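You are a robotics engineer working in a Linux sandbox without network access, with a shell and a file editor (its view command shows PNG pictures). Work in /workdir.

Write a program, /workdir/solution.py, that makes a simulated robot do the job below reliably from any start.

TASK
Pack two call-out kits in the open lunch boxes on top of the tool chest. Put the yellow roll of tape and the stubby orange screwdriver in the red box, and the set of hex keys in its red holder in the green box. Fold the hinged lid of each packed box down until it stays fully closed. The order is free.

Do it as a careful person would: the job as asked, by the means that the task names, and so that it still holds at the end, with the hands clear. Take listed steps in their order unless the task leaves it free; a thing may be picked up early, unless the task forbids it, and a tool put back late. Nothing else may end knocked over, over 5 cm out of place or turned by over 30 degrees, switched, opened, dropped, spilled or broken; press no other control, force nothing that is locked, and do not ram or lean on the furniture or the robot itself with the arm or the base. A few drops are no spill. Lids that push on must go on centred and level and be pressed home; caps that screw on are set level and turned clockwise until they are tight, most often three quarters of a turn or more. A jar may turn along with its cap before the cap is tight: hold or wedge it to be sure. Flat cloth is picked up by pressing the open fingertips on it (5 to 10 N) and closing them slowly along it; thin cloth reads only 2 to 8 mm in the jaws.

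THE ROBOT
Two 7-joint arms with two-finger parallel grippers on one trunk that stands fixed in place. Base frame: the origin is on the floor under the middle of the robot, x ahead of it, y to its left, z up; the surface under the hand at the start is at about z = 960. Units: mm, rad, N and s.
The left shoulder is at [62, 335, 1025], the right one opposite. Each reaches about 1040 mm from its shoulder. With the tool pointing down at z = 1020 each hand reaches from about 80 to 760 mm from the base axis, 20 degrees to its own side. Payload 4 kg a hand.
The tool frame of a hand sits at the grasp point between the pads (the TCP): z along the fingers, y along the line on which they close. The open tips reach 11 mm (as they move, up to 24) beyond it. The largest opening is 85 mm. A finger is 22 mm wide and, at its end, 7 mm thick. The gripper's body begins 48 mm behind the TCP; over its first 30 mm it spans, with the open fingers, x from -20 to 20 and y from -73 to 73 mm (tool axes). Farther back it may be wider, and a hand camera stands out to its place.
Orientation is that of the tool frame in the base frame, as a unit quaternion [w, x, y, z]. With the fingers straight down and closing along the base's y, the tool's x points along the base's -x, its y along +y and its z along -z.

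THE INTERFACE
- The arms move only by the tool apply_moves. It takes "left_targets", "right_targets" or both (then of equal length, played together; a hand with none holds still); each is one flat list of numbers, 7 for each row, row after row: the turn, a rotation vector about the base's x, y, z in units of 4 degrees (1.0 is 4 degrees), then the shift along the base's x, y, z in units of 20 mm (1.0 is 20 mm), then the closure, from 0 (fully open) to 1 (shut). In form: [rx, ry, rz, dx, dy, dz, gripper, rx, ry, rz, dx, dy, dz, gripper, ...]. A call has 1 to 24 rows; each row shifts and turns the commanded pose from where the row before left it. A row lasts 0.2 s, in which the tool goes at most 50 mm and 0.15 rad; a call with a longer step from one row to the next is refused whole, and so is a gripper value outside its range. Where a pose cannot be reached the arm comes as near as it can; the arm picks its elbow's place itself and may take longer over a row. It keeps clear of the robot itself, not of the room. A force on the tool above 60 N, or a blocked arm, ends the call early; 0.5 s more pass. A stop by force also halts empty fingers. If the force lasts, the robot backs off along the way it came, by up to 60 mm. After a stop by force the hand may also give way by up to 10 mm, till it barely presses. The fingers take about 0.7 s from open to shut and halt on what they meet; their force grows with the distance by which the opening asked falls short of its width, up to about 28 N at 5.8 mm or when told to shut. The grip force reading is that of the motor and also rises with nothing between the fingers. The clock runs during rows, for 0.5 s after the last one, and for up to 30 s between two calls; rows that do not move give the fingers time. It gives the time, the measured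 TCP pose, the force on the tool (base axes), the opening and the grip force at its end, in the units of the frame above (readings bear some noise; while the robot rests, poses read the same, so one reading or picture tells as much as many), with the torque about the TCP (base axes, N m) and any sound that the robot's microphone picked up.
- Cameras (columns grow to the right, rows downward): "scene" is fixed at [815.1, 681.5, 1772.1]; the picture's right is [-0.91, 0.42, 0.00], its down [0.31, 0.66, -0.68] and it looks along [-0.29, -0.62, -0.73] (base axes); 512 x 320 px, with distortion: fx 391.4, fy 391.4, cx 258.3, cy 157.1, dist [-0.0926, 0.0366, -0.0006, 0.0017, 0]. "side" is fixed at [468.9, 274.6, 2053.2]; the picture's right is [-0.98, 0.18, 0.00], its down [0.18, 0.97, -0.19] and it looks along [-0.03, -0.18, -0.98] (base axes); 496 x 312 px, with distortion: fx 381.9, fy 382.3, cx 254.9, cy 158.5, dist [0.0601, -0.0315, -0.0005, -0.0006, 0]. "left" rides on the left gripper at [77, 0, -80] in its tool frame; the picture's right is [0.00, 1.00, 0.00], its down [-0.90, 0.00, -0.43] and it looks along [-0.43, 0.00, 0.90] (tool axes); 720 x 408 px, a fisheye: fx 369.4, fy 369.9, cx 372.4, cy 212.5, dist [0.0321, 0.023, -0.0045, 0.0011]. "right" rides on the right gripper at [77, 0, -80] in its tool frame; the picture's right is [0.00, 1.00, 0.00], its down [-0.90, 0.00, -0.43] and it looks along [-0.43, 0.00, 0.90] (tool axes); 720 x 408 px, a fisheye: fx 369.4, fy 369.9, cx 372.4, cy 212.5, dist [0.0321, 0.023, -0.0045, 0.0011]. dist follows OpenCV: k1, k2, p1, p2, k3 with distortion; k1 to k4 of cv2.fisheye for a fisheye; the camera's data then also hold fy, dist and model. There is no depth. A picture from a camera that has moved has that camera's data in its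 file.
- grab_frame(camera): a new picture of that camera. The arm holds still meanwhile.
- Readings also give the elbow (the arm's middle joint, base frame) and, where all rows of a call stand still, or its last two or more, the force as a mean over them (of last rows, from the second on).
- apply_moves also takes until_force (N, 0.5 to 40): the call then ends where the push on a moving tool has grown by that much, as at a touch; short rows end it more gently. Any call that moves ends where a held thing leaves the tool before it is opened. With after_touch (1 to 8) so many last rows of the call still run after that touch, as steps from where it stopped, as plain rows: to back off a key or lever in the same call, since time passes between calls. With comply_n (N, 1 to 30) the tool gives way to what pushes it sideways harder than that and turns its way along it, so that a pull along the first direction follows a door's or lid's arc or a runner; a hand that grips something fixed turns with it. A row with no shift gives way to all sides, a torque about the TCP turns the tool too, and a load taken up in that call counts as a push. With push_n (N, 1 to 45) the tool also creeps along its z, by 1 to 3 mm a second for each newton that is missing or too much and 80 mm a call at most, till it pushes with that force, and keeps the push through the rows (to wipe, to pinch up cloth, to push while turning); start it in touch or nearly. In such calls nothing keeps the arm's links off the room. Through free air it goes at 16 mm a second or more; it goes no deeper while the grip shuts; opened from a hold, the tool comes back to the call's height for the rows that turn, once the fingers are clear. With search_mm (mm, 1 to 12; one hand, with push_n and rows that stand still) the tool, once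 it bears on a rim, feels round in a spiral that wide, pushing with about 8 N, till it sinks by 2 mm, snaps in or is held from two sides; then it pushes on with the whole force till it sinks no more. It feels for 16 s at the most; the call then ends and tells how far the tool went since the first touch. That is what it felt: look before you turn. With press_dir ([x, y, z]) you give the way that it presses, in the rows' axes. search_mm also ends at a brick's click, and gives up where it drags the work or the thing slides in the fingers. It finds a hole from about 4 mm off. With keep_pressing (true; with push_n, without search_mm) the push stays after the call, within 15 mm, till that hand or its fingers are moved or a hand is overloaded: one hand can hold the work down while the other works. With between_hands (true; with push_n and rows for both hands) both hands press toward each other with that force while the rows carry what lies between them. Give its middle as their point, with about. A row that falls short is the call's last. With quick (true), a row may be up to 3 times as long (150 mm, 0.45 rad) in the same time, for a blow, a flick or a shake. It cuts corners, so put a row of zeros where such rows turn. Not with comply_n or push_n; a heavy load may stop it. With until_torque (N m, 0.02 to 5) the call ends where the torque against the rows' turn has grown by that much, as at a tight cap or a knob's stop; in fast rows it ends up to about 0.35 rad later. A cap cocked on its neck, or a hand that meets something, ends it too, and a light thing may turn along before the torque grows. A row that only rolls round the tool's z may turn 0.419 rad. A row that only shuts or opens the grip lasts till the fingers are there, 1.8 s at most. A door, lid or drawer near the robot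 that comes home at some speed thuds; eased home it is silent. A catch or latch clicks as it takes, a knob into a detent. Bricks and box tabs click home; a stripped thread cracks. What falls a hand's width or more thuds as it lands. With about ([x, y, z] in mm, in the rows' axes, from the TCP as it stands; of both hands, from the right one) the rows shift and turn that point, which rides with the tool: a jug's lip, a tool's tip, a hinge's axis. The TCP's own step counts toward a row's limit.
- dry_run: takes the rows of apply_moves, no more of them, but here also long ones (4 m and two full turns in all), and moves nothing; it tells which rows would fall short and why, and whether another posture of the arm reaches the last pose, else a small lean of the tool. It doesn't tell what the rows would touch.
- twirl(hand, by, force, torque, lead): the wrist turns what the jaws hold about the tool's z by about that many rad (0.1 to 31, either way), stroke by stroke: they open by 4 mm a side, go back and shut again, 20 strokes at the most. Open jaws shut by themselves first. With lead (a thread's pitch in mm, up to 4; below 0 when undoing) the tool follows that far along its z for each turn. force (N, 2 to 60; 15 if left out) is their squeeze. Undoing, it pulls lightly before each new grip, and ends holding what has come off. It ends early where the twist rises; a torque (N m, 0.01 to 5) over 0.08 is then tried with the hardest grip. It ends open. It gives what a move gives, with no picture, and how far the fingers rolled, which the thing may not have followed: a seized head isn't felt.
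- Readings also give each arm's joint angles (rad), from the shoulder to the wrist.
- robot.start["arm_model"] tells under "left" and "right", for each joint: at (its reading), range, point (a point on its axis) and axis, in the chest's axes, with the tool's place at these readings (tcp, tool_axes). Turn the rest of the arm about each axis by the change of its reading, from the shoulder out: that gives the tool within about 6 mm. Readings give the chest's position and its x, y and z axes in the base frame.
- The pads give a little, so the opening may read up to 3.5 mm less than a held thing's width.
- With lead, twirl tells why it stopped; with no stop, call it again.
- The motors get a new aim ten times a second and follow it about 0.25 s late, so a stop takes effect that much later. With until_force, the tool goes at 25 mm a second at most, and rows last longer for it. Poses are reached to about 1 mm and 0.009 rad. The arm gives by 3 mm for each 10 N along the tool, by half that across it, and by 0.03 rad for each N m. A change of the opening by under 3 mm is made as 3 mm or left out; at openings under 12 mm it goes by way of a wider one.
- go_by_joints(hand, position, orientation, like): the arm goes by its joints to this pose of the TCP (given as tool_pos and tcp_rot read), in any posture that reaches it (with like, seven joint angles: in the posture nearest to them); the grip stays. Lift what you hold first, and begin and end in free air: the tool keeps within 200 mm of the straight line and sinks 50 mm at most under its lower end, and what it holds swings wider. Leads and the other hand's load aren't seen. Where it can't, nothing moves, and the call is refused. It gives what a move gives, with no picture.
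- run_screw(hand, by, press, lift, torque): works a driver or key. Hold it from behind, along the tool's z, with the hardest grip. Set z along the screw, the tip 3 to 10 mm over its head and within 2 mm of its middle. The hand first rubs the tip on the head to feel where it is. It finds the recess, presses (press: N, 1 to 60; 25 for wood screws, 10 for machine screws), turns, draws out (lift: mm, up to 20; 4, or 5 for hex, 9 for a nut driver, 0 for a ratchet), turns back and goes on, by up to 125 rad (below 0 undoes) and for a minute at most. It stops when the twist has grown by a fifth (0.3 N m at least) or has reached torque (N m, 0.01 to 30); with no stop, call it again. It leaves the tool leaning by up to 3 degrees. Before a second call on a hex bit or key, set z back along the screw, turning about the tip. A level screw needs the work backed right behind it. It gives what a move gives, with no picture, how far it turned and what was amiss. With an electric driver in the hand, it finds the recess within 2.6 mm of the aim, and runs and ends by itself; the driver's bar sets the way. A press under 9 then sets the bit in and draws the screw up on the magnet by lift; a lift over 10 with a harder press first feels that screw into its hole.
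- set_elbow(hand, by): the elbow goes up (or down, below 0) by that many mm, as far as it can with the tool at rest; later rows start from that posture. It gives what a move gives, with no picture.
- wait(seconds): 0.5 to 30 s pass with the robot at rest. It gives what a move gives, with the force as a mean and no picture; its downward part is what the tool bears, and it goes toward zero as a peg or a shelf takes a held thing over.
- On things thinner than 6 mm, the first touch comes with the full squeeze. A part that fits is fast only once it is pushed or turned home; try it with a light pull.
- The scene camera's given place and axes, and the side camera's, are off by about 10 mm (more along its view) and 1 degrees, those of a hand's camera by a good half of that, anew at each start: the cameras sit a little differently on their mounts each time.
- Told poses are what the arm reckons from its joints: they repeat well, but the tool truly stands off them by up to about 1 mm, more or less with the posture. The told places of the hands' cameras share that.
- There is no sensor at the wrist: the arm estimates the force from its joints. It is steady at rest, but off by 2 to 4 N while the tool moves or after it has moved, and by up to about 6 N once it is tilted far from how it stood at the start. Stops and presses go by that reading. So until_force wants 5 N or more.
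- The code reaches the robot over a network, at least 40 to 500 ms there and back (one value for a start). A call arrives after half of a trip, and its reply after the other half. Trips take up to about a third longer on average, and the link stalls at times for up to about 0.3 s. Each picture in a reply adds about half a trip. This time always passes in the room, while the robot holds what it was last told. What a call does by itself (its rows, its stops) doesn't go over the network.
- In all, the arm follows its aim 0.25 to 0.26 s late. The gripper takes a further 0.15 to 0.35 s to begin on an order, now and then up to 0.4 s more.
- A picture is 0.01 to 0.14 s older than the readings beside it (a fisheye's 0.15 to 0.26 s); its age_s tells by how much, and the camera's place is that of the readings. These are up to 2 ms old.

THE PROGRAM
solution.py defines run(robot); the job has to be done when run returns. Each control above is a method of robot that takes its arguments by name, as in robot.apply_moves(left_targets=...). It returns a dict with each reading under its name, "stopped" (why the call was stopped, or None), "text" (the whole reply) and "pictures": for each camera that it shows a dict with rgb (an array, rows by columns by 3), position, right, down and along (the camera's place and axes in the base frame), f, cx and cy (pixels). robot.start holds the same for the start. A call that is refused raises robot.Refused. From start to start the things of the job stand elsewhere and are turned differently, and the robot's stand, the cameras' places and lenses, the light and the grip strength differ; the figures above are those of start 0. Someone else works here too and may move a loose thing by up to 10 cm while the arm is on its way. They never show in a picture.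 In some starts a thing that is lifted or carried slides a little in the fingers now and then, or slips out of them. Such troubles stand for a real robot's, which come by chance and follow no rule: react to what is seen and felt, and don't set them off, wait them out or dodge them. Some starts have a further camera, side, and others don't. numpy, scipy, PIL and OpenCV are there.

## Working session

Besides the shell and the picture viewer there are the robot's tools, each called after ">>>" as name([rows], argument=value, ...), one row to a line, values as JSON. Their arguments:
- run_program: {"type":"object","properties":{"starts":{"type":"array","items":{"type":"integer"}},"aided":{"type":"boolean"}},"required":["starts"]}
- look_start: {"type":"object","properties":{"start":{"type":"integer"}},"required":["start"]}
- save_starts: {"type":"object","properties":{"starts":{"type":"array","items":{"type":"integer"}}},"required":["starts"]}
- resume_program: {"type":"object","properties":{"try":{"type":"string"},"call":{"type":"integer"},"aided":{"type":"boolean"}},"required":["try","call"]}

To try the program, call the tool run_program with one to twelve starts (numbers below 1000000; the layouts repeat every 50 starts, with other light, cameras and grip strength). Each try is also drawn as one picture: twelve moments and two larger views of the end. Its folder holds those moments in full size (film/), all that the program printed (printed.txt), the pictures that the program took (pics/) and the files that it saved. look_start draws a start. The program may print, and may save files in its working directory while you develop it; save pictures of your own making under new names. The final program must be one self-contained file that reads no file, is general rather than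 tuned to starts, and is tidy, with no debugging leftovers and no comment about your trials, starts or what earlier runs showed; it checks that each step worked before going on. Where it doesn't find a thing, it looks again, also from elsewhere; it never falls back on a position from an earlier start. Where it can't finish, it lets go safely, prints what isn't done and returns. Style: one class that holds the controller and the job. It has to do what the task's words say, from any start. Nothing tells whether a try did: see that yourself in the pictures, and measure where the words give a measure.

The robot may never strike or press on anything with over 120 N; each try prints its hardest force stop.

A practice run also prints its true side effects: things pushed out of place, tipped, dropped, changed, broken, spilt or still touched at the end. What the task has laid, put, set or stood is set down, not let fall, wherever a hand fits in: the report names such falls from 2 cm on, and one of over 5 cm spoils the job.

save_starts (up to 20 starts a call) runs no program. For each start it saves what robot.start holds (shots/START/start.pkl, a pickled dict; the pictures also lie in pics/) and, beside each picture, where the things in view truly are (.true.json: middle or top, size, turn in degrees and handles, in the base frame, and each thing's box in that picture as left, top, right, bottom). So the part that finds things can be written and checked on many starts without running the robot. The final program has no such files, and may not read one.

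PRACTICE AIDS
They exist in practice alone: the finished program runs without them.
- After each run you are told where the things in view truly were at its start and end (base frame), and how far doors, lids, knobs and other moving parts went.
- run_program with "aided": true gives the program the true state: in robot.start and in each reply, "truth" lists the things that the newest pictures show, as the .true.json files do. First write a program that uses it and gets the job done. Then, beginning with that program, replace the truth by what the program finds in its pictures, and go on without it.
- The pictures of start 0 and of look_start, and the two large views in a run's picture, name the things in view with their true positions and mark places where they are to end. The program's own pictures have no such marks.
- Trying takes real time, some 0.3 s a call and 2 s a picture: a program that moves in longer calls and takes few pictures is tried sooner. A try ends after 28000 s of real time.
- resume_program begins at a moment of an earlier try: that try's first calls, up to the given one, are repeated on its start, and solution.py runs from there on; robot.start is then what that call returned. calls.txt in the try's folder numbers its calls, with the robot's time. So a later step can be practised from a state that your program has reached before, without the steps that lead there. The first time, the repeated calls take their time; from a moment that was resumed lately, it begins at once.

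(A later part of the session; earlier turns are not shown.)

```bash
cd /workdir; sed -n 860,1290p dev/packer.py; cat dev/wrap.py dev/rp.py dev/tplan.py
```

```text
            elif names:
                splits = [[self.best_transfer(grasps[name], half * end) for name, end in zip(names, (1, -1))]
                          for half in (1, -1)]
                plans += min(splits, key=lambda pair: sum(plan.cost for plan in pair))
        return cheapest(plans)

    def lid_touches(self, hand, box, trials, others):
        """Judges ways to lay the shut fingers against the back of a lid.

        A trial is x and y on the lid, and the tool's outward lean, sideways lean and roll.
        Gives costs, the poses at the touch, those just clear of it, and the points that touch.
        """
        angle, balls = box.shape.angle, self.hand_balls(0)
        lid, solids = box.pose @ self.lid_pose(angle), [(box.pose, slab) for slab in self.lid_slabs(angle)]
        tips = moved(lid, np.c_[trials[:, :2], np.full(len(trials), LID_HEIGHT)])
        poses = self.to_poses(hand, np.c_[tips, trials[:, 2:]]) @ shift(z=4 - self.tip(0))
        near, far = np.zeros(len(poses)), np.full(len(poses), 64.0)
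        for _ in range(7):      # back off until the hand just touches
            middle = (near + far) / 2
            clear = self.ball_room(shift(*np.outer(lid[:3, 2], middle)) @ poses, balls, solids).min(1) > 0
            near, far = np.where(clear, near, middle), np.where(clear, middle, far)
        poses = shift(*np.outer(lid[:3, 2], far)) @ poses
        room = self.ball_room(poses, balls, solids)
        contact = moved(poses, balls[:, :3])[np.arange(len(poses)), room.argmin(1)]
        normal = self.distance(contact[:, None] + np.eye(3) / 2, solids) - self.distance(contact[:, None] - np.eye(3) / 2, solids)
        opening = np.cross(contact - (box.pose @ (0, *HINGE, 1))[:3], box.pose[:3, 0])
        square = (normal * opening).sum(1) / np.linalg.norm(opening, axis=1)
        overlap = -self.ball_room(poses, balls[:PADS], [(lid, self.slab(shift(z=-500), *BOX, 1000))]).min(1)
        clear = shift(*12 * normal.T) @ poses
        costs = (trials ** 2 @ (1e-4, 0, 0.5, 0.5, 0.03) + 6 * (1 - square) ** 2 + BARRED * (square < 0.35)
                 + risk(overlap - 8) + 0.3 * risk(room[:, PADS:].min(1)) + risk(room[:, FINGERS:].min(1) - 4)
                 + self.strain(hand, clear) + risk(self.hand_room(hand, clear, 0, others) - 10))
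        return costs, poses, clear, contact

    def plan_folding(self, hand, box, end):
        """An arc on which the shut fingers push a lid from behind until it stands at an angle."""
        others = self.obstacles(hand, box) + [(box.pose, box.shape.slabs[0])]
        low, high = np.array([(-100, -58, 0, -1.1, -2.5), (100, -15, 1.35, 1.1, 2.5)])
        trials = self.rng.uniform(low, high, (2500, 5))
        for spread in (0.1, 0.05):
            best = trials[np.argsort(self.lid_touches(hand, box, trials, others)[0])[:40]]
            trials = np.tile(best, (25, 1)) + spread * (high - low) * self.rng.normal(size=(1000, 5))
            trials = np.vstack([best, trials.clip(low, high)])
        costs, poses, clear, contacts = self.lid_touches(hand, box, trials, others)
        angles = np.linspace(box.shape.angle, end, 11)
        swings = [box.pose @ self.lid_pose(angle) @ np.linalg.inv(box.pose @ self.lid_pose(angles[0])) for angle in angles]
        lids = [[(box.pose, slab) for slab in self.lid_slabs(angle)] for angle in angles]
        body, best = self.hand_balls(0)[FINGERS:], SimpleNamespace(cost=BARRED)
        for rank, i in enumerate(np.argsort(costs)[:120]):
            if costs[i] >= best.cost or rank > 20 and best.cost < EASY:
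                break
            arc = shift(*(moved(np.array(swings), contacts[i:i + 1])[:, 0] - contacts[i]).T) @ poses[i]
            room = min(self.hand_room(hand, arc, 0, others).min(),
                       *(self.ball_room(arc[:k + 1], body, lid).min() for k, lid in enumerate(lids)))
            (entering,), (way_in,) = self.approaches(hand, clear[i:i + 1], 0, 0, others + lids[0])
            (leaving,), (way_out,) = self.approaches(hand, arc[-4:-3], 0, 0, others + lids[-1])
            cost = costs[i] + risk(room) + BARRED * (room < 1) + self.strain(hand, arc).max() + entering + leaving
            if cost < best.cost:
                best = SimpleNamespace(cost=cost, hand=hand, box=box, end=end, hover=shift(*way_in) @ clear[i],
                                       clear=clear[i], arc=arc, exit=[arc[-4], shift(*way_out) @ arc[-4]],
                                       info=(*trials[i] * (1, 1, 57.3, 57.3, 57.3), costs[i], entering, leaving, room))
        return best

    def plan_pressing(self, hand, box):
        """A pose in which the shut fingers rest on the front of a closed lid."""
        outward, sideways, roll = np.radians(combos(range(0, 51, 10), (0, -20, 20), range(-90, 91, 45)))
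        spot = (box.pose @ (0, -42, HINGE[1] + LID_HEIGHT, 1))[:3]
        poses = self.to_poses(hand, np.c_[np.tile(spot, (len(roll), 1)), outward, sideways, roll])
        pads = moved(poses, self.hand_balls(0)[:PADS, :3])
        lowest = pads[np.arange(len(roll)), pads[..., 2].argmin(1)] - (0, 0, 3.7)
        poses = shift(*(spot - lowest).T) @ poses
        costs = outward ** 2 + sideways ** 2 + 0.1 * np.abs(roll) + offset(self.tool(hand), poses[0]) / 500
        cost, ways = self.approaches(hand, shift(z=15) @ poses, costs, 0, self.obstacles(hand, None))
        best = cost.argmin()
        return SimpleNamespace(cost=cost[best], hand=hand, box=box, pose=poses[best],
                               hover=shift(*ways[best]) @ shift(z=15) @ poses[best])

    def options(self):
        """What could be done next, as pairs of an action and its plan, the most welcome first."""
        for box in self.boxes:
            if box.shut or self.unpacked(box):
                continue
            if box.shape.angle < 10 * DEG:
                yield self.press, cheapest(self.plan_pressing(hand, box) for hand in SIDE)
            else:
                end = LID_FALLS if box.shape.angle > LID_FALLS + 10 * DEG else 5 * DEG
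                yield self.fold, cheapest(self.plan_folding(hand, box, end) for hand in SIDE)
        items = self.unpacked(*self.boxes)
        if not items:
            return
        yield self.pick, self.plan_packing(items)
        for box in self.boxes:      # a lid that leans over an item is set upright
            if box.shape.angle > LID_UPRIGHT + 10 * DEG:
                leaning, box.shape = box.shape, self.box_shape(box.colour, LID_UPRIGHT)
                then = self.plan_packing(items).cost
                box.shape = leaning
                plan = cheapest(self.plan_folding(hand, box, LID_UPRIGHT) for hand in SIDE)
                plan.cost += then + 2
                yield self.fold, plan
        plan = self.plan_packing(items, aside=True)
        plan.cost += 2 * EASY
        yield self.pick, plan

    def route(self, hand, start, goal, gap):
        """Poses, a row apart, on straight legs round all obstacles; a load is carried low."""
        item = self.held and self.held.item
        solids = self.obstacles(hand, item)
        balls = item and self.item_balls(item.shape)

        def judge(coords):
            poses = self.to_poses(hand, coords)
            room = self.hand_room(hand, poses, gap, solids)
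            toll = 1 + self.strain(hand, poses)
            if item:
                load = poses @ np.linalg.inv(self.held.grip)
                room = np.minimum(room, self.ball_room(load, balls, solids).min(1))
                toll += np.maximum(coords[:, 2] - MAT - 90, 0) / 30
            return toll + 2 * risk(room / 2.5) + BARRED * (room < 4), room

        def leg(i, j):
            return np.linspace(nodes[i], nodes[j], int(lengths[i, j] / 10) + 2)

        ends = np.array([self.to_coords(hand, start), self.to_coords(hand, goal)])
        exits = [self.to_coords(hand, pose) for end in (start, goal) for far in (40, 90, 150, 220)
                 for pose in (shift(z=far) @ end, end @ shift(z=-far))]
        count, low = 500, min(ends[:, 2].min(), MAT + 90)
        nodes = ends[0] + np.clip(self.rng.uniform(-0.25, 1.25, (count, 1)), 0, 1) * (ends[1] - ends[0])
        nodes += self.rng.normal(size=(count, 6)) * (90, 90, 0, 0.25, 0.2, 0.4) * self.rng.uniform(0, 1.5, (count, 1))
        nodes[:, 2] = low + (1320 - low) * self.rng.uniform(size=count) ** 2
        nodes = np.vstack([exits, nodes])
        nodes = np.vstack([ends, nodes[judge(nodes)[0] < 20][:100]])
        tolls, rooms = judge(nodes)
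        lengths = np.linalg.norm((nodes[:, None] - nodes) * (1, 1, 1, 270, 270, 270), axis=-1)
        first, second = np.triu_indices(len(nodes), 1)
        middles = judge((nodes[first] + nodes[second]) / 2)[0]
        tolls[:2] = 1
        costs = np.zeros_like(lengths)
        costs[first, second] = lengths[first, second] * (tolls[first] + 2 * middles + tolls[second]) / 4 + 25
        costs, known, legs = costs + costs.T, set(), [(0, 0)]
        while not known.issuperset(legs):       # a leg's true cost is found once it seems to be needed
            for i, j in set(legs) - known:
                costs[i, j] = costs[j, i] = lengths[i, j] * judge(leg(i, j))[0].mean() + 25
                known |= {(i, j), (j, i)}
            previous, path = dijkstra(costs, indices=0, return_predecessors=True)[1], [1]
            while path[0] != 0:
                path.insert(0, previous[path[0]])
            legs = list(zip(path, path[1:]))
        rows, least = [], np.inf
        for i, j in legs:
            coords = leg(i, j)
            room = judge(coords)[1]
            run = np.linspace(0, lengths[i, j], len(coords))
            pace = np.minimum(np.clip(room, 14, 28 if item else 40), 10 + 0.7 * np.minimum(run, run[::-1]))
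            clock = np.r_[0, np.cumsum(np.diff(run) / pace[1:])]
            ticks = np.linspace(0, clock[-1], int(clock[-1]) + 2)[1:]
            rows.append(np.stack([np.interp(ticks, clock, column) for column in coords.T], 1))
            least = min(least, room.min())
        self.note("route", hand, len(legs), sum(map(len, rows)), least, len(known))
        require(least > min(2, *rooms[:2] - 1), f"no free way for the {hand} hand")
        return self.to_poses(hand, np.vstack(rows))

    # ------------------------------------------------------------------ moving

    def command(self, control, **arguments):
        """Runs a control and keeps its readings; gives why it was stopped, if it was."""
        self.state = control(**arguments)
        self.clicks += "heard: click" in self.state["text"]
        if self.held:
            self.held.item.pose = self.tool(self.held.hand) @ np.linalg.inv(self.held.grip)
        return self.state["stopped"]

    def follow(self, hand, waypoints, step=42, **guard):
        """Takes a hand straight from pose to pose, so many mm a row; tells whether it got there."""
        poses = np.vstack([line(start, goal, step) for start, goal in zip([self.tool(hand), *waypoints], waypoints)])
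        for first in range(0, len(poses), 24):
            chain = np.vstack([[self.tool(hand)], poses[first:first + 24]])
            spins = Rotation.from_matrix(chain[1:, :3, :3] @ chain[:-1, :3, :3].swapaxes(1, 2)).as_rotvec()
            rows = np.c_[spins / (4 * DEG), np.diff(chain[:, :3, 3], axis=0) / 20,
                         np.full(len(spins), 1 - self.jaws[hand] / WIDE)]
            stopped = self.command(self.robot.apply_moves, **{hand + "_targets": rows.ravel().tolist()}, **guard)
            self.note("moved", hand, chain[-1])
            if stopped or offset(self.tool(hand), chain[-1]) > 8:
                self.check_load()
                return False
        return True

    def travel(self, hand, goal):
        """Takes a hand to a pose round all obstacles, once the other one is out of the way."""
        for arm, pose in ((OTHER[hand], self.station(OTHER[hand], PARK)), (hand, goal)):
            if offset(self.tool(arm), pose) > 4:
                require(self.follow(arm, self.route(arm, self.tool(arm), pose, self.gap(arm))),
                        f"the {arm} hand did not get where it was sent")

    def set_jaws(self, hand, opening):
        self.jaws[hand] = opening
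        self.follow(hand, np.tile(self.tool(hand), (6, 1, 1)))

    def unfold(self, hand):
        """Parks a hand that is up in free air by its joints, with the elbow up."""
        pose = self.station(hand, PARK)
        x, y, z, w = Rotation.from_matrix(pose[:3, :3]).as_quat().tolist()
        self.command(self.robot.go_by_joints, hand=hand, position=pose[:3, 3].tolist(),
                     orientation=[w, x, y, z], like=self.posture(hand, pose[None])[0][0].tolist())

    # ------------------------------------------------------------------ looking

    def snap(self, *hands):
        """New views from the hands' cameras, taken at rest."""
        self.command(self.robot.wait, seconds=0.5)
        return [self.view(hand, self.robot.grab_frame(camera=hand)["pictures"][hand]) for hand in hands]

    def exposed(self):
        """The small things that are neither in a hand nor under a lid."""
        return [item for item in self.items if not (self.held and self.held.item is item)
                and (item.box.shape.angle > LID_FALLS or self.unpacked(item.box))] + [self.socket]

    def survey(self, lookouts, views=()):
        """Looks at the whole top from several places with each hand, and finds everything anew."""
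        views = list(views)
        for hand in sorted(SIDE, key=lambda hand: -offset(self.tool(hand), self.station(hand, PARK))):
            for spot in lookouts:
                self.travel(hand, self.station(hand, spot))
                views += self.snap(hand)
        first = any(box.pose is None for box in self.boxes)
        if first:
            self.find_chest(views)
            require(not self.chest.lost, "the tool chest was not found")
            for box in self.boxes:
                self.find_box(box, views, calibrate=True)
                if abs(box.shape.angle - LID_OPEN) < 8 * DEG:
                    box.shape = self.box_shape(box.colour, LID_OPEN)
            self.fit_boxes([box for box in self.boxes if not box.lost], views, (10, 6, 4, 3), 1.0, calibrate=True)
            self.find_chest(views)
        self.update(views)

    def observe(self):
        self.update(self.snap(*SIDE))

    def update(self, views):
        """Brings all positions up to date; what lies in a box moves with it."""
        for box in self.boxes:
            before = box.pose
            contents = [thing for thing in self.exposed() if not thing.lost and self.inside(thing, box)]
            self.track_box(box, views)
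            for thing in contents:
                thing.pose = box.pose @ np.linalg.inv(before) @ thing.pose
        for thing in self.exposed():
            self.track_small(thing, views)
        self.note("observed", views)

    # ------------------------------------------------------------------ the job

    def check_load(self):
        """Notices when a held item is no longer between the fingers."""
< truncated lines 255-285 >
...is_free(hand, item.pose @ grasp.reach, grasp.way, grasp.opening, item),
                    f"things are not where they were round the {item.name}")
            require(self.follow(hand, [shift(*share * grasp.way) @ item.pose @ grasp.reach], 4, until_force=8),
                    f"the fingers met something on the way to the {item.name}")
        self.set_jaws(hand, 0)
        self.note("gripped", item.name, self.gap(hand))
        gripped = abs(self.gap(hand) - item.shape.width) < 7
        if not gripped:
            self.set_jaws(hand, grasp.opening)
        require(gripped, f"the fingers did not close on the {item.name}")
        self.held = SimpleNamespace(hand=hand, item=item, grip=grasp.grip, half=plan.half)
        self.exit = [(hand, shift(*grasp.way) @ self.tool(hand))]
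        self.withdraw()

    def put(self):
        """Sets the held item down by touch, in its box or else on the mat, and looks at it there."""
        hand, item, grip, half = self.held.hand, self.held.item, self.held.grip, self.held.half
        box, planned = item.box, item.box.pose
        place = self.best_place(hand, item, grip, self.spots(hand, item, half))
        if box.lost or place.cost >= BARRED:
            half, place = None, self.best_place(hand, item, grip, self.spots(hand, item, None))
        require(place.cost < BARRED, f"there is no room to set the {item.name} down")
        self.note("putting", item.name, half, place.cost, place.way)
        self.travel(hand, shift(*place.way) @ place.pose @ grip)
        self.observe()
        goal = place.pose @ grip
        if half is not None:
            require(not box.lost and offset(box.pose, planned) < 8, f"the {box.name} is not where it was")
            goal = box.pose @ np.linalg.inv(planned) @ goal
        require(self.way_is_free(hand, goal, place.way, self.gap(hand), item),
                f"something is where the {item.name} was to go")
        self.exit = [(hand, shift(*place.way) @ goal)]
        if self.follow(hand, [shift(*10 * place.way / place.way[2]) @ goal], 4, until_force=8):
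            self.follow(hand, [shift(z=-6) @ goal], 1.5, until_force=7)
        height = self.tool(hand)[2, 3] - goal[2, 3]
        self.note("touched", height)
        require(height < 12, f"the {item.name} met something on its way down")
        self.held, item.pose = None, goal @ np.linalg.inv(grip)
        self.set_jaws(hand, item.shape.width + 10)
        self.withdraw()
        self.observe()

    def reach_lid(self, plan):
        """Brings the shut fingers near a lid; gives how its box has shifted since the plan was made."""
        box, planned = plan.box, plan.box.pose
        self.set_jaws(plan.hand, 0)
        self.travel(plan.hand, plan.hover)
        angle, unpacked = box.shape.angle, len(self.unpacked(box))
        self.observe()
        require(not box.lost and offset(box.pose, planned) < 8 and abs(box.shape.angle - angle) < 5 * DEG
                and len(self.unpacked(box)) == unpacked, f"the {box.name} is not as it was")
        self.exit = [(plan.hand, plan.hover)]
        return box.pose @ np.linalg.inv(planned)

    def fold(self, plan):
        """Pushes a lid along its arc and sees where it ends up."""
        hand, box = plan.hand, plan.box
        self.note("folding", box.name, hand, plan.cost, plan.end / DEG, plan.info)
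        correction, clicks = self.reach_lid(plan), self.clicks
        require(self.follow(hand, [correction @ plan.clear], 5, until_force=10),
                f"the fingers met something behind the lid of the {box.name}")
        require(self.follow(hand, correction @ plan.arc, until_force=15),
                f"the lid of the {box.name} did not give way")
        self.exit = [(hand, correction @ pose) for pose in plan.exit]
        self.withdraw()
        box.clicked = self.clicks > clicks
        box.shape = self.box_shape(box.colour, 0 if box.clicked else plan.end)
        self.observe()

    def press(self, plan):
        """Presses a lid home; it is shut if its catch has clicked or it stays at a shut lid's height."""
        hand, box = plan.hand, plan.box
        self.note("pressing", box.name, hand, plan.cost)
        goal, clicks = self.reach_lid(plan) @ plan.pose, self.clicks
        if self.follow(hand, [shift(z=15) @ goal], 5, until_force=10):
            self.follow(hand, [shift(z=-14) @ goal], 1.5, until_force=10 if box.clicked else 25)
        height = self.tool(hand)[2, 3] - goal[2, 3]
        self.withdraw()
        box.clicked = box.clicked or self.clicks > clicks
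        self.note("pressed", height, box.clicked, box.shape.angle / DEG)
        box.shut = -10 < height < (4 if box.clicked else -3)
        require(box.shut, f"the lid of the {box.name} did not go home")

    def unpacked(self, *boxes):
        return [item for item in self.items for box in boxes
                if item.box is box and (item.lost or not self.inside(item, box))]

    def step(self):
        """Does the next part of the job that the state of things calls for."""
        if self.held:
            return self.put()
        if not any(thing.lost for thing in self.boxes + self.items):
            choices = [(None, SimpleNamespace(cost=BARRED))]
            for choice in self.options():
                choices.append(choice)
                if choice[1].cost < EASY:
                    break
            action, plan = min(choices, key=lambda choice: choice[1].cost)
            if action:
                return action(plan)
        self.surveys += 1
        self.survey(LOOKOUTS if self.surveys % 2 else LOOKOUTS + MORE_LOOKOUTS)

    def run(self):
        views = [self.view(hand, self.state["pictures"][hand]) for hand in SIDE]
        for hand in ("right", "left"):
            self.unfold(hand)
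        self.survey(LOOKOUTS, views)
        for _ in range(30):
            if all(box.shut for box in self.boxes) or self.surveys > 3:
                break
            try:
                self.step()
            except (RuntimeError, self.robot.Refused) as setback:
                print(f"Trying again: {setback}.")
                self.withdraw()
                self.observe()
        self.withdraw()
        for hand in SIDE:
            self.travel(hand, self.station(hand, PARK))

    def note(self, *a): pass
import sys,pickle,time,traceback,numpy as np,cv2
import packer
from packer import *
np.set_printoptions(precision=1,suppress=True,linewidth=200)
NAMES={'tape':'insulating tape','screwdriver':'stubby screwdriver','hex key set':'hex key set','socket':'wheel socket'}
def fmt(a):
    if isinstance(a,(float,np.floating)): return f'{a:.2f}'
    if isinstance(a,tuple): return '('+' '.join(map(fmt,a))+')'
    return str(a)
class Spy:
    def __init__(s,r,K): s.r=r; s.K=K; s.start=r.start; s.Refused=r.Refused; s.n=0; s.pics=0
    def __getattr__(s,name):
        f=getattr(s.r,name)
        def g(**k):
            s.n+=1
            o=f(**k)
            if name=='grab_frame':
                s.pics+=1
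                for t in o.get('truth') or []: s.K.truth[t['name']+('' if t['name']!='lunch box' else '')]=t
                s.K.newtruth+=o.get('truth') or []
                s.K.store.append((s.n,k['camera'],{a:b for a,b in o['pictures'][k['camera']].items() if a!='rgb'},cv2.imencode('.png',o['pictures'][k['camera']]['rgb'])[1],{a:b for a,b in s.K.state.items() if a not in('pictures','arm_model')},o.get('truth')))
            else:
                extra=[l for l in o['text'].split('\n') if 'heard' in l or 'reach' in l or 'slip' in l or 'left the' in l]
                if o['stopped'] or extra: s.K.log('   !!',name,'stopped:',str(o['stopped'])[:90],[e[:150] for e in extra if 'stopped in' not in e])
            return o
        return g
class Debug(KitPacker):
    def __init__(s,robot):
        s.truth={}; s.newtruth=[]; s.store=[]; s.f=open('log.txt','w'); s.t0=time.time(); s.models=[]
        super().__init__(Spy(robot,s))
    def log(s,*a):
        print(f'{s.robot.n:3d} {s.state["t"]:5.0f}s',*map(fmt,a),file=s.f,flush=True)
    def err(s,t):
        if t.pose is None: return 'LOST'
        T=[x for x in s.newtruth if x['name']==NAMES.get(t.name,'lunch box')]
        if not T: return '-'
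        T=min(T[::-1],key=lambda x:np.linalg.norm(t.pose[:2,3]-x['centre'][:2]))
        yaw=np.degrees(np.arctan2(t.pose[1,0],t.pose[0,0]))
        return np.r_[t.pose[:2,3]-T['centre'][:2],((yaw-T['yaw']+180)%360-180)*(t.shape.symmetry<24)]
    def note(s,*a):
        if a[0]=='moved':
            h,goal=a[1:]; T=s.tool(h); q=np.array(s.state[h+'_joint angles']); dq=q-s.posture(h,T[None])[0][0]
            s.log('     mv',h,T[:3,3],'off',T[:3,3]-goal[:3,3],'F',np.array(s.state[h+'_contact_force']),'gap',s.gap(h),'q',np.round(q,1),'dq',np.abs(dq[4:]).max()); return
        if a[0]=='observed':
            s.models.append((s.robot.n,{t.name:(t.pose,getattr(t.shape,'angle',None),t.lost,[x is t.shape for x in t.shapes].index(True) if not hasattr(t,'colour') else 0) for t in s.things+[s.chest]},dict(s.mount)))
            if s.held:
                T=[x for x in s.newtruth if x['name']==NAMES[s.held.item.name]]
                if T: s.log('   held',np.array(T[0]['centre'])-(s.held.item.pose@[0,0,s.held.item.shape.height/2,1])[:3],{k:v for k,v in T[0].items() if k in('yaw','tilt','size')})
            if s.newtruth: s.log('   err',*[f'{t.name[:5]}{s.err(t)}' for t in s.things])
            s.newtruth=[]; return
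        s.log('  ' if a[0] in('track','search','route') else '',*a)
    def survey(s,*a,**k):
        s.newtruth=[]; super().survey(*a,**k); s.note('observed')
    def step(s):
        try: super().step()
        except Exception as e: s.log('SETBACK',repr(e)); raise
def run(robot):
    K=Debug(robot)
    try: K.run()
    except Exception: K.log(traceback.format_exc()); print(traceback.format_exc()[-600:])
    K.log('END shut',[b.shut for b in K.boxes],'pics',K.robot.pics,'real',time.time()-K.t0)
    print('shut',[b.shut for b in K.boxes],'t',K.state['t'])
    pickle.dump({'start':{k:v for k,v in robot.start.items()},'store':K.store,'models':K.models},open('rec.pkl','wb'))
import sys,glob,pickle,time,numpy as np,cv2
from types import SimpleNamespace as NS
from packer import *
from wrap import fmt,NAMES
from dbg import draw,sheet
np.set_printoptions(precision=1,suppress=True,linewidth=200)
class Rec:
    def __init__(s,run):
        s.D=pickle.load(open(glob.glob(f'/workdir/runs/{run}*/rec.pkl')[0],'rb')); s.K=KitPacker(NS(start=s.D['start']))
        s.K.note=lambda *a:print('     ',*map(fmt,a)) if a[0]!='observed' else 0
        s.pics={n:(cam,dict(pic,rgb=cv2.imdecode(png,1)),state,truth) for n,cam,pic,png,state,truth in s.D['store']}
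    def view(s,n):
        cam,pic,state,truth=s.pics[n]; s.K.state=state; v=s.K.view(cam,pic); v.truth=truth; v.n=n; return v
    def model(s,n):
        m=[m for m in s.D['models'] if m[0]<=n][-1]; K=s.K; K.mount=dict(m[2])
        for t in K.things+[K.chest]:
            t.pose,a,t.lost=m[1][t.name][:3]
            if len(m[1][t.name])>3: t.shape=t.shapes[m[1][t.name][3]]
            if a is not None: t.shape=K.box_shape(t.colour,a); t.shut=a<0.1
        return K
if __name__=='__main__':
    R=Rec(sys.argv[1]); ns=list(map(int,sys.argv[2:])); print(list(R.pics))
    ims=[]
    for n in ns:
        K=R.model(min([m[0] for m in R.D['models'] if m[0]>=n] or [9999])); im=draw(K,R.view(n)); cv2.putText(im,str(n),(5,20),0,0.7,(0,255,255),2); ims.append(im)
    cv2.imwrite('/tmp/a.png',sheet(ims,2,1.0) if len(ims)<=6 else sheet(ims,3,0.75))
import sys,glob,pickle,time,json,numpy as np,cv2
from types import SimpleNamespace as NS
from packer import *
np.set_printoptions(precision=1,suppress=True,linewidth=200)
NAMES={'tape':'insulating tape','screwdriver':'stubby screwdriver','hex key set':'hex key set','socket':'wheel socket'}
def truth(i):
    th={}
    for f in glob.glob(f'../shots/{i}/pics/*.true.json'):
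        for t in json.load(open(f))['things']: th[(t['name'],tuple(t['centre']))]=t
    return list(th.values())
def tp(t): return shift(*t['centre'][:2],960)@turn(z=t['yaw']*DEG)
CH={3:(50,-50),4:(0,0),7:(50,0),9:(50,0),10:(0,0),20:(50,0),22:(50,0),27:(50,0),28:(50,0)}
def world(i):
    K=KitPacker(NS(start=pickle.load(open(f'../shots/{i}/start.pkl','rb')))); T=truth(i)
    d=[t for t in T if 'drawer' in t['name']]; off=np.array(d[0]['centre'][:2])-(511,0) if d else CH.get(i,(50,0))
    K.chest.pose=shift(609+off[0],off[1],960)
    for b,t in zip(K.boxes,sorted([t for t in T if t['name']=='lunch box'],key=lambda t:-t['centre'][1])): b.pose=tp(t)
    for x in K.items+[K.socket]:
        t=[t for t in T if t['name']==NAMES[x.name]]
        if t: x.pose=tp(t[0])
    if K.socket.pose is None:
        y=np.arange(-100,101,10.); P=moved(K.chest.pose,np.c_[120+0*y,y,20+0*y]); K.socket.pose=shift(*P[(K.distance(P,K.obstacles('left',None))-1000*(K.support(P[:,0],P[:,1])>961)).argmax()][:2],960)
    for x in K.things: x.lost=False
    return K
def dry(K,log):
    cur={h:K.station(h,PARK) for h in SIDE}; worst=0; low=99; K.tool=lambda h:cur[h]
    def go(h,goal,gap):
        nonlocal low
        cur[OTHER[h]]=K.station(OTHER[h],PARK)
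        t0=time.time(); last=[]; K.note=lambda *a:last.append(a)
        try: P=K.route(h,cur[h],goal,gap)
        except RuntimeError: P=goal[None]
        _,_,L,_,least,n=last[-1]; cur[h]=goal; low=min(low,least)
        return f"[{L}L {len(P)}r c{least:.0f} z{P[:,2,3].max():.0f} s{K.strain(h,P).max():.0f}]"
    for step in range(12):
        t0=time.time()
        if all(b.shut for b in K.boxes): return worst,low
        ch=[(None,NS(cost=BARRED))]
        for c in K.options():
            ch.append(c)
            if c[1].cost<EASY: break
        act,p=min(ch,key=lambda c:c[1].cost); dt=f'{time.time()-t0:.1f}s'
        if not act: log('  NO PLAN',[i.name for i in K.unpacked(*K.boxes)],[b.shut for b in K.boxes]); return 100,low
        if act==K.fold:
            log('  fold',p.box.name,p.hand,round(p.cost,1),round(p.end/DEG),np.array(p.info),dt,go(p.hand,p.hover,0)); p.box.shape=K.box_shape(p.box.colour,p.end*(p.end>1)); cur[p.hand]=p.exit[-1]
        elif act==K.press:
            log('  press',p.box.name,p.hand,round(p.cost,1),dt,go(p.hand,p.hover,0)); p.box.shut=True
        else:
            g=p.grasp; h=g.hand; it=g.item
            a=go(h,shift(*g.way)@it.pose@g.reach,g.opening); K.held=NS(item=it,grip=g.grip); pl=K.best_place(h,it,g.grip,K.spots(h,it,p.half)); b=go(h,shift(*pl.way)@pl.pose@g.grip,it.shape.width); K.held=None
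            log('  pack',it.name[:6],h,p.half,f'{g.cost:.1f}+{pl.cost:.1f}',np.r_[g.kind[:2],g.sway]*[57.3,1,57.3],g.opening,(np.linalg.inv(it.box.pose)@pl.pose)[:2,3],round(np.linalg.norm(g.way)),round(np.linalg.norm(pl.way)),dt,a,b)
            it.pose=pl.pose
        worst=max(worst,p.cost)
    return 100,low
if __name__=='__main__':
    for i in map(int,sys.argv[1:]):
        print('==',i); print('  worst %.1f room %.0f'%dry(world(i),print))
```

```bash
cd /workdir; sed -n 1108,1150p dev/packer.py; cat dev/dbg.py dev/t3.py dev/top.py; cat runs/011_start7/printed.txt | head -30
```

```text
        self.note("observed", views)

    # ------------------------------------------------------------------ the job

    def check_load(self):
        """Notices when a held item is no longer between the fingers."""
        if self.held:
            self.command(self.robot.wait, seconds=0.6)
            if self.gap(self.held.hand) < 15:
                item, self.held = self.held.item, None
                item.pose, item.lost = None, True
                require(False, f"the {item.name} slipped out of the fingers")

    def way_is_free(self, hand, pose, way, gap, item):
        poses = shift(*np.outer(way, np.linspace(0, 1, 8))) @ pose
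        return self.hand_room(hand, poses, gap, self.obstacles(hand, item)).min() > 0

    def withdraw(self):
        """Backs a hand that is down among the things out by the way planned for that."""
        while self.exit:
            hand, pose = self.exit[0]
            self.follow(hand, [pose], 10)
            self.exit.pop(0)

    def pick(self, plan):
        """Takes an item, looking at it again on the way down, and lifts it."""
        grasp = plan.grasp
        hand, item, planned = grasp.hand, grasp.item, grasp.item.pose
        self.note("picking", item.name, hand, plan.half, grasp.cost, plan.place.cost,
                  np.degrees(grasp.kind[0]), np.degrees(grasp.sway), grasp.kind[1], grasp.opening, grasp.way)
        self.set_jaws(hand, grasp.opening)
        self.travel(hand, shift(*grasp.way) @ planned @ grasp.reach)
        self.exit = [(hand, self.tool(hand))]
        for share in (0.45, 0):
            self.observe()
            require(not item.lost and offset(item.pose, planned) < 10
                    and self.way_is_free(hand, item.pose @ grasp.reach, grasp.way, grasp.opening, item),
                    f"things are not where they were round the {item.name}")
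            require(self.follow(hand, [shift(*share * grasp.way) @ item.pose @ grasp.reach], 4, until_force=8),
                    f"the fingers met something on the way to the {item.name}")
        self.set_jaws(hand, 0)
        self.note("gripped", item.name, self.gap(hand))
        gripped = abs(self.gap(hand) - item.shape.width) < 7
from tperc import *
def draw(K,v,things=None):
    im=v.picture['rgb'][:,:,::-1].copy()
    for t in things or K.things+[K.chest]:
        if t.pose is None: continue
        if hasattr(t,'colour'):
            parts=[moved(t.pose,p) for p in K.box_parts(t.shape.angle)]; P=K.between(np.vstack(parts),K.silhouette(K.camera(v)[:3,3],parts))
        else: P=moved(t.pose,t.shape.marks[t.shape.marks[:,7]>0,:3])
        px,d=K.project(v,P); vis=K.in_sight(v,K.cover(v,t),px,d)[0]
        for u,k in zip(px,vis):
            if np.abs(u).max()<2000: cv2.circle(im,tuple(np.round(u*16).astype(int)),14,(255,255,0) if k else (255,0,255),-1,cv2.LINE_AA,4)
    return im
def sheet(ims,nc=3,sc=0.85):
    ims=list(ims); ims+=[0*ims[0]]*(-len(ims)%nc)
    return cv2.resize(np.vstack([np.hstack(ims[i:i+nc]) for i in range(0,len(ims),nc)]),None,fx=sc,fy=sc,interpolation=cv2.INTER_AREA)
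if __name__=='__main__':
    K,V,D=load(sorted(glob.glob('../runs/00[78]*/survey.pkl'))[int(sys.argv[1])]); K.find_chest(V)
    for box in K.boxes:
        sights=[(v,K.cover(v,box)) for v in V]; shape=box.shape
        for pose,s,sh in K.candidates(shape,sights,K.mat_spots(16,40),5):
            box.pose,box.shape=pose,shape; e0=err(box,D['truth']); r=K.fit_boxes([box],V,(16,9,6))[0]; print(box.name,round(s,2),e0,err(box,D['truth']),box.shape.angle/DEG,r.tolist())
    cv2.imwrite('/tmp/a.png',sheet([draw(K,v) for v in V]))
from tplan import *
K=world(7); K.boxes[0].shape=K.box_shape(RED,0); K.items[0].pose=K.items[1].pose=None; it=K.items[2]
print(it.pose[:3,3],it.pose[:3,0],K.boxes[1].pose[:3,3],K.socket.pose[:3,3])
for h in SIDE:
    G=K.grasps(h,it); print(h,len(G),[(round(g.cost,1),np.degrees([g.kind[0],g.sway,g.kind[2]]).round().tolist(),g.kind[1]) for g in G[:5]])
    sol=K.obstacles(h,it); res=[]
    for yaw in (0,np.pi):
      for sw in range(-45,46,5):
        for tl in range(-60,61,10):
          for hold in (-35,-14,0,14,35):
            T=it.pose@shift(z=14)@turn(x=sw*DEG)@shift(hold,0,2)@turn(z=yaw)@turn(y=-tl*DEG)@DOWN@shift(z=6-K.tip(36))
            st=K.strain(h,T[None])[0]
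            if st<BARRED: res.append((K.hand_room(h,T[None],50,sol)[0],abs(sw),sw,tl,hold,yaw,st))
    for sw in range(0,46,5): print('  ',np.array(max([r for r in res if r[1]==sw])))
from tplan import *
def top(K,sc=0.9,extra=()):
    im=np.full((int(760*sc),int(620*sc),3),255,np.uint8)[:, :]
    def px(P): return np.c_[(P[:,0]-340)*sc,(380-P[:,1])*sc].astype(np.int32)
    for t,c in zip([K.chest]+K.things,[(200,100,0),(0,0,220),(0,160,0),(0,200,220),(0,120,255),(150,0,150),(80,80,80)]):
        for sl in t.shape.slabs[:1 if t is K.chest else 9]:
            P=np.vstack([moved(t.pose@sl.pose,outline(sl.a,sl.b,sl.corner,z)) for z in (0,sl.height)])
            cv2.polylines(im,[cv2.convexHull(px(P))],True,c,1,cv2.LINE_AA)
    for P in extra:
        for p,r in zip(px(P),P[:,3]): cv2.circle(im,tuple(p.tolist()),int(r*sc),(120,120,120),1)
    return im
if __name__=='__main__':
    from dbg import sheet
    ims=[]
    for i in map(int,sys.argv[1:]):
        im=top(world(i),0.5); cv2.putText(im,str(i),(5,20),0,0.7,(0,0,0),2); ims.append(im)
    cv2.imwrite('/tmp/a.png',sheet(ims,6,1))
Trying again: things are not where they were round the screwdriver.
shut [np.True_, False] t 924.7
```

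```bash
cd /workdir; grep -v -E " mv |route" runs/011_start21/log.txt | cut -c1-200 | head -150
```

```text
 21    43s    search red box 0.87 105.01
 21    43s    search green box 0.95 104.50
 21    43s    track red box 605 554 [683.2 239.3 960. ] 105.15
 21    43s    track green box 642 627 [ 715.3 -214.5  960. ] 104.36
 21    43s    search tape 0.89 1.00 [497.3 151.9 960. ]
 21    43s    search screwdriver 0.93 1.00 [478.   2. 960.]
 21    43s    search hex key set 0.84 1.00 [ 453.7 -145.4  960. ]
 21    43s    search socket 0.86 1.00 [731.4 101.2 960. ]
 21    43s    err red b[ 0.2  0.3 -0.1] green[1.3 1.5 0.3] tape[ 0.3 -0.1 -0. ] screw[ 2.  -0.  -1.5] hex k[ 0.7  1.6 -0.8] socke[1.4 2.2 0. ]
 21    43s  picking screwdriver left -1 0.18 0.62 -10.00 0.00 -25.00 68 [ 0.  0. 70.]
 27    64s    track red box 109 65 [685.6 239.7 960. ] 105.16
 27    64s    search red box 0.65 105.15
 27    64s    track green box 93 93 [ 716.2 -215.7  960. ] 104.47
 27    64s    track tape 0.93 1.00 [498.3 152.4 960. ]
 27    64s    track screwdriver 0.92 1.00 [478.1   2.5 960. ]
 27    64s    track hex key set 0.80 0.94 [ 457.8 -147.4  960. ]
 27    64s    track socket 0.84 0.00 [731.9 101.7 960. ]
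 27    64s    err red b[ 0.2  0.3 -0.1] green[2.2 0.3 0.1] tape[ 1.3  0.4 -0. ] screw[ 2.1  0.5 -4. ] hex k[ 4.8 -0.4  0.2] socke[1.4 2.2 0. ]
 31    69s    search red box 0.65 105.15
 31    69s    track green box 93 93 [ 716.1 -215.9  960. ] 104.56
 31    69s    track tape 0.92 1.00 [498.3 153.4 960. ]
 31    69s    track screwdriver 0.95 1.00 [478.1   2.5 960. ]
 31    69s    track hex key set 0.77 0.96 [ 466.6 -154.1  960. ]
 31    69s    track socket 0.84 0.00 [732.4 102.2 960. ]
 31    69s    err red b[ 0.2  0.3 -0.1] green[2.1 0.1 0.2] tape[ 1.3  1.4 -0. ] screw[ 2.1  0.5 -2.7] hex k[13.6 -7.1  0.2] socke[1.4 2.2 0. ]
 33    76s  gripped screwdriver 36.00
 34    78s  putting screwdriver None 0.63 [ 0.  0. 70.]
 38    83s    search red box 0.65 105.15
 38    83s    track green box 141 131 [ 716.1 -215.7  960. ] 104.67
 38    83s    track tape 0.99 0.93 [496.8 152.9 960. ]
 38    83s    track hex key set 0.68 0.93 [ 456.6 -146.6  960. ]
 38    83s    track socket 0.84 0.00 [731.9 101.7 960. ]
 38    83s    held [-0.  -0.8  0.7] {'size': [95.0, 36.0, 33.0], 'yaw': 59.0, 'tilt': 0}
 38    83s    err red b[ 0.2  0.3 -0.1] green[2.1 0.3 0.2] tape[-0.2  0.9 -0. ] screw[0.1 0.8 1.3] hex k[ 3.6  0.4 -0.8] socke[1.4 2.2 0. ]
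 40    88s    !! apply_moves stopped: stopped in row 11 (left hand): the force on the tool changed by as much as was asked; the  []
 41    92s  touched -0.26
 46    97s    search red box 0.65 105.15
 46    97s    track green box 141 130 [ 715.9 -215.9  960. ] 104.76
 46    97s    track tape 0.99 0.95 [496.8 152.9 960. ]
 46    97s    track screwdriver 0.95 1.00 [525.8  87.2 960. ]
 46    97s    track hex key set 0.69 0.94 [ 456.3 -147.4  960. ]
 46    97s    track socket 0.84 0.00 [732.4 102.2 960. ]
 46    97s    err red b[ 0.2  0.3 -0.1] green[1.9 0.1 0.3] tape[-0.2  0.9 -0. ] screw[1.8 2.2 0.3] hex k[ 3.3 -0.4  0.2] socke[1.4 2.2 0. ]
 66   137s    search red box 0.88 105.13
 66   137s    track green box 557 556 [ 715.3 -214.7  960. ] 104.57
 66   137s    track tape 0.89 1.00 [497.8 151.9 960. ]
 66   137s    track screwdriver 0.93 1.00 [526.1  85.8 960. ]
 66   137s    track hex key set 0.86 1.00 [ 454.3 -146.   960. ]
 66   137s    track socket 0.87 1.00 [731.4 101.2 960. ]
 66   137s    err red b[ 0.3  0.3 -0.1] green[1.3 1.3 0.3] tape[ 0.8 -0.1 -0. ] screw[2.1 0.8 0.3] hex k[1.3 1.  0.2] socke[1.4 2.2 0. ]
 66   137s  picking screwdriver left -1 0.24 0.47 10.00 0.00 -25.00 68 [ 0.  0. 70.]
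 73   155s    track red box 97 51 [685.7 239.2 960. ] 105.13
 73   155s    search red box 0.65 105.13
 73   155s    track green box 107 106 [ 716.1 -215.6  960. ] 104.68
 73   155s    track tape 0.91 0.51 [498.3 153.4 960. ]
 73   155s    track screwdriver 0.90 1.00 [526.3  86.2 960. ]
 73   155s    track hex key set 0.87 0.93 [ 455.8 -146.4  960. ]
 73   155s    track socket 0.84 0.00 [731.9 102.7 960. ]
 73   155s    err red b[ 0.3  0.3 -0.1] green[2.1 0.4 0.1] tape[ 0.8 -0.1 -0. ] screw[2.3 1.2 0.3] hex k[ 2.8  0.6 -0.3] socke[1.4 2.2 0. ]
 77   160s    search red box 0.65 105.13
 77   160s    track green box 93 93 [ 716.  -215.8  960. ] 104.75
 77   160s    track tape 0.87 0.33 [499.3 152.9 960. ]
 77   160s    track screwdriver 0.88 1.00 [526.3  86.2 960. ]
 77   160s    track hex key set 0.85 0.93 [ 455.8 -146.4  960. ]
 77   160s    track socket 0.84 0.00 [731.9 102.7 960. ]
 77   160s    err red b[ 0.3  0.3 -0.1] green[2.  0.2 0.2] tape[ 0.8 -0.1 -0. ] screw[ 2.3  1.2 -0.4] hex k[ 2.8  0.6 -0.3] socke[1.4 2.2 0. ]
 79   167s  gripped screwdriver 35.50
 80   169s  putting screwdriver None 0.55 [ 0.  0. 70.]
 84   175s    search red box 0.65 105.13
 84   175s    track green box 101 101 [ 715.8 -215.9  960. ] 104.86
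 84   175s    track tape 0.96 0.54 [497.8 151.9 960. ]
 84   175s    track hex key set 0.69 0.94 [ 457.5 -148.3  960. ]
 84   175s    track socket 0.83 0.00 [731.9 102.7 960. ]
 84   175s    held [ 1.9 -0.5  0.2] {'size': [95.0, 36.0, 33.0], 'yaw': -179.0, 'tilt': 0}
 84   175s    err red b[ 0.3  0.3 -0.1] green[1.8 0.1 0.2] tape[ 0.8 -0.1 -0. ] screw[-1.9  0.5 -1. ] hex k[ 4.5 -1.3 -1.4] socke[1.4 2.2 0. ]
 86   184s  touched 0.04
 91   189s    search red box 0.65 105.13
 91   189s    track green box 100 100 [ 715.9 -215.8  960. ] 104.94
 91   189s    track tape 0.91 0.44 [498.8 153.4 960. ]
 91   189s    track screwdriver 0.91 1.00 [525.4  86.4 960. ]
 91   189s    track hex key set 0.69 0.94 [ 456.7 -147.7  960. ]
 91   189s    track socket 0.83 0.00 [731.9 102.2 960. ]
 91   189s    err red b[ 0.3  0.3 -0.1] green[1.9 0.2 0.2] tape[ 0.8 -0.1 -0. ] screw[-0.6  0.4 -0.3] hex k[ 3.7 -0.7 -0.8] socke[1.4 2.2 0. ]
130   258s    search red box 0.91 105.09
130   258s    track green box 825 820 [ 715.2 -214.8  960. ] 104.67
130   258s    track tape 0.93 1.00 [497.3 151.9 960. ]
130   258s    track screwdriver 0.91 1.00 [526.4  87.4 960. ]
130   258s    track hex key set 0.87 1.00 [ 453.4 -145.3  960. ]
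130   258s    track socket 0.89 1.00 [731.4 101.2 960. ]
130   258s    err red b[ 0.1  0.5 -0.2] green[1.2 1.2 0.3] tape[ 0.3 -0.1 -0. ] screw[ 0.4  1.4 -0.3] hex k[0.4 1.7 0.8] socke[1.4 2.2 0. ]
130   258s  picking screwdriver left -1 0.35 0.52 10.00 0.00 -29.00 68 [ 0.  0. 70.]
136   276s    track red box 125 86 [683.6 239.5 960. ] 105.09
136   276s    track green box 101 101 [ 716.2 -215.9  960. ] 104.74
136   276s    track tape 0.79 0.43 [493.8 152.9 960. ]
136   276s    track screwdriver 0.91 1.00 [525.4  86.9 960. ]
136   276s    track hex key set 0.65 0.94 [ 458.4 -148.8  960. ]
136   276s    track socket 0.84 0.00 [732.4 101.7 960. ]
136   276s    err red b[ 0.1  0.5 -0.2] green[2.2 0.1 0.3] tape[ 0.3 -0.1 -0. ] screw[-0.6  0.9 -0.3] hex k[ 5.4 -1.8 -1.4] socke[1.4 2.2 0. ]
140   280s    track red box 131 87 [683.8 239.1 960. ] 105.09
140   280s    track green box 93 93 [ 716.2 -216.   960. ] 104.79
140   280s    track tape 0.74 0.26 [489.3 151.8 960. ]
140   280s    track screwdriver 0.88 1.00 [525.4  86.9 960. ]
140   280s    track hex key set 0.72 0.93 [ 455.4 -146.   960. ]
140   280s    track socket 0.84 0.00 [732.4 101.7 960. ]
140   280s    err red b[ 0.1  0.5 -0.2] green[2.2 0.  0.3] tape[ 0.3 -0.1 -0. ] screw[-0.6  0.9 -0.3] hex k[ 2.4  1.  -0.3] socke[1.4 2.2 0. ]
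142   285s  gripped screwdriver 35.50
143   288s  putting screwdriver -1 0.52 [ 0.  0. 70.]
147   292s    track red box 148 130 [684.  239.9 960. ] 105.08
147   292s    track green box 93 93 [ 716.3 -216.   960. ] 104.84
147   292s    track tape 0.82 0.27 [497.8 149.9 960. ]
147   292s    track hex key set 0.87 0.93 [ 457.1 -147.1  960. ]
147   292s    track socket 0.95 0.61 [734.4  99.2 960. ]
147   292s    held [-0.1 -1.3  0.3] {'size': [95.0, 36.0, 33.0], 'yaw': 157.0, 'tilt': 0}
147   292s    err red b[ 1.   0.9 -0.4] green[ 2.3 -0.   0.4] tape[ 0.3 -0.1 -0. ] screw[ 0.2  1.3 -2.2] hex k[ 4.1 -0.1 -0.8] socke[4.4 0.2 0. ]
149   296s    !! apply_moves stopped: stopped in row 11 (left hand): the force on the tool changed by as much as was asked; the  []
150   300s  touched 0.54
155   305s    track red box 152 133 [683.7 239.9 960. ] 105.08
155   305s    track green box 93 93 [ 716.3 -216.   960. ] 104.89
155   305s    track tape 0.76 0.06 [500.3 154.4 960. ]
155   305s    track screwdriver 0.68 1.00 [635.7 234.6 963. ]
155   305s    track hex key set 0.87 0.93 [ 456.6 -146.8  960. ]
155   305s    track socket 0.97 0.61 [733.9  99.7 960. ]
155   305s    err red b[ 0.7  0.9 -0.5] green[2.3 0.  0.4] tape[ 0.3 -0.1 -0. ] screw[-1.3  1.6 -0.3] hex k[ 3.6  0.2 -0.3] socke[3.9 0.7 0. ]
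155   305s  picking hex key set right 0 0.38 0.65 10.00 0.00 0.00 68 [ 0.  0. 70.]
161   318s    track red box 116 116 [682.6 240.5 960. ] 104.92
161   318s    track green box 95 95 [ 716.1 -215.2  960. ] 104.86
161   318s    track tape 0.93 0.90 [498.3 151.9 960. ]
161   318s    track screwdriver 0.77 0.76 [637.5 235.4 963. ]
161   318s    track hex key set 0.96 1.00 [ 453.6 -145.9  960. ]
161   318s    track socket 0.89 0.66 [730.4 100.2 960. ]
161   318s    err red b[-0.4  1.5 -0.3] green[2.1 0.8 0.4] tape[ 1.3 -0.1 -0. ] screw[ 0.5  2.4 -1.3] hex k[ 0.6  1.1 -0.3] socke[0.4 1.2 0. ]
165   322s    track red box 115 115 [682.6 240.7 960. ] 104.79
165   322s    track green box 95 95 [ 715.9 -214.9  960. ] 104.84
165   322s    track tape 0.93 0.90 [497.8 152.4 960. ]
165   322s    track screwdriver 0.77 0.75 [637.3 235.2 963. ]
165   322s    track hex key set 0.98 1.00 [ 453.2 -145.6  960. ]
165   322s    track socket 0.90 0.66 [731.4 101.2 960. ]
165   322s    err red b[-0.4  1.7 -0.3] green[1.9 1.1 0.5] tape[ 0.8  0.4 -0. ] screw[ 0.3  2.2 -0.7] hex k[ 0.2  1.4 -0.3] socke[1.4 2.2 0. ]
167   327s  gripped hex key set 36.00
168   330s  putting hex key set 0 0.65 [-8.1 -9.1 68.9]
173   337s    track red box 115 115 [682.5 240.7 960. ] 104.74
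173   337s    track green box 107 106 [ 715.1 -215.5  960. ] 104.80
173   337s    track tape 0.89 0.90 [497.8 152.4 960. ]
173   337s    track screwdriver 0.73 0.75 [637.2 235.2 963. ]
173   337s    track socket 0.89 0.66 [729.9 100.7 960. ]
173   337s    held [0.1 0.5 0.6] {'size': [105.0, 36.0, 28.0], 'yaw': -132.0, 'tilt': 0}
173   337s    err red b[-0.5  1.7 -0.3] green[ 1.1  0.5 -0.1] tape[ 0.8  0.4 -0. ] screw[ 0.2  2.2 -0.7] hex k[-0.1 -0.6  0.5] socke[-0.1  1.7  0. ]
175   344s  touched 0.44
180   350s    track red box 115 115 [682.6 240.8 960. ] 104.69
180   350s    track green box 115 114 [ 715.3 -215.1  960. ] 104.75
```

```bash
cd /workdir/dev; OMP_NUM_THREADS=1 python3 rp.py 011_start21 26 27 30 31 72 73
```

```text
[5, 8, 11, 15, 18, 21, 26, 27, 30, 31, 37, 38, 45, 46, 50, 53, 56, 60, 63, 66, 72, 73, 76, 77, 83, 84, 90, 91, 94, 97, 100, 103, 107, 110, 114, 117, 120, 123, 127, 130, 135, 136, 139, 140, 146, 147, 154, 155, 160, 161, 164, 165, 172, 173, 179, 180, 185, 186, 192, 193, 198, 199, 207, 208, 211, 212, 218, 219, 226, 227, 230, 233, 236, 240, 243, 246, 251, 252, 258, 259, 263, 264]
```

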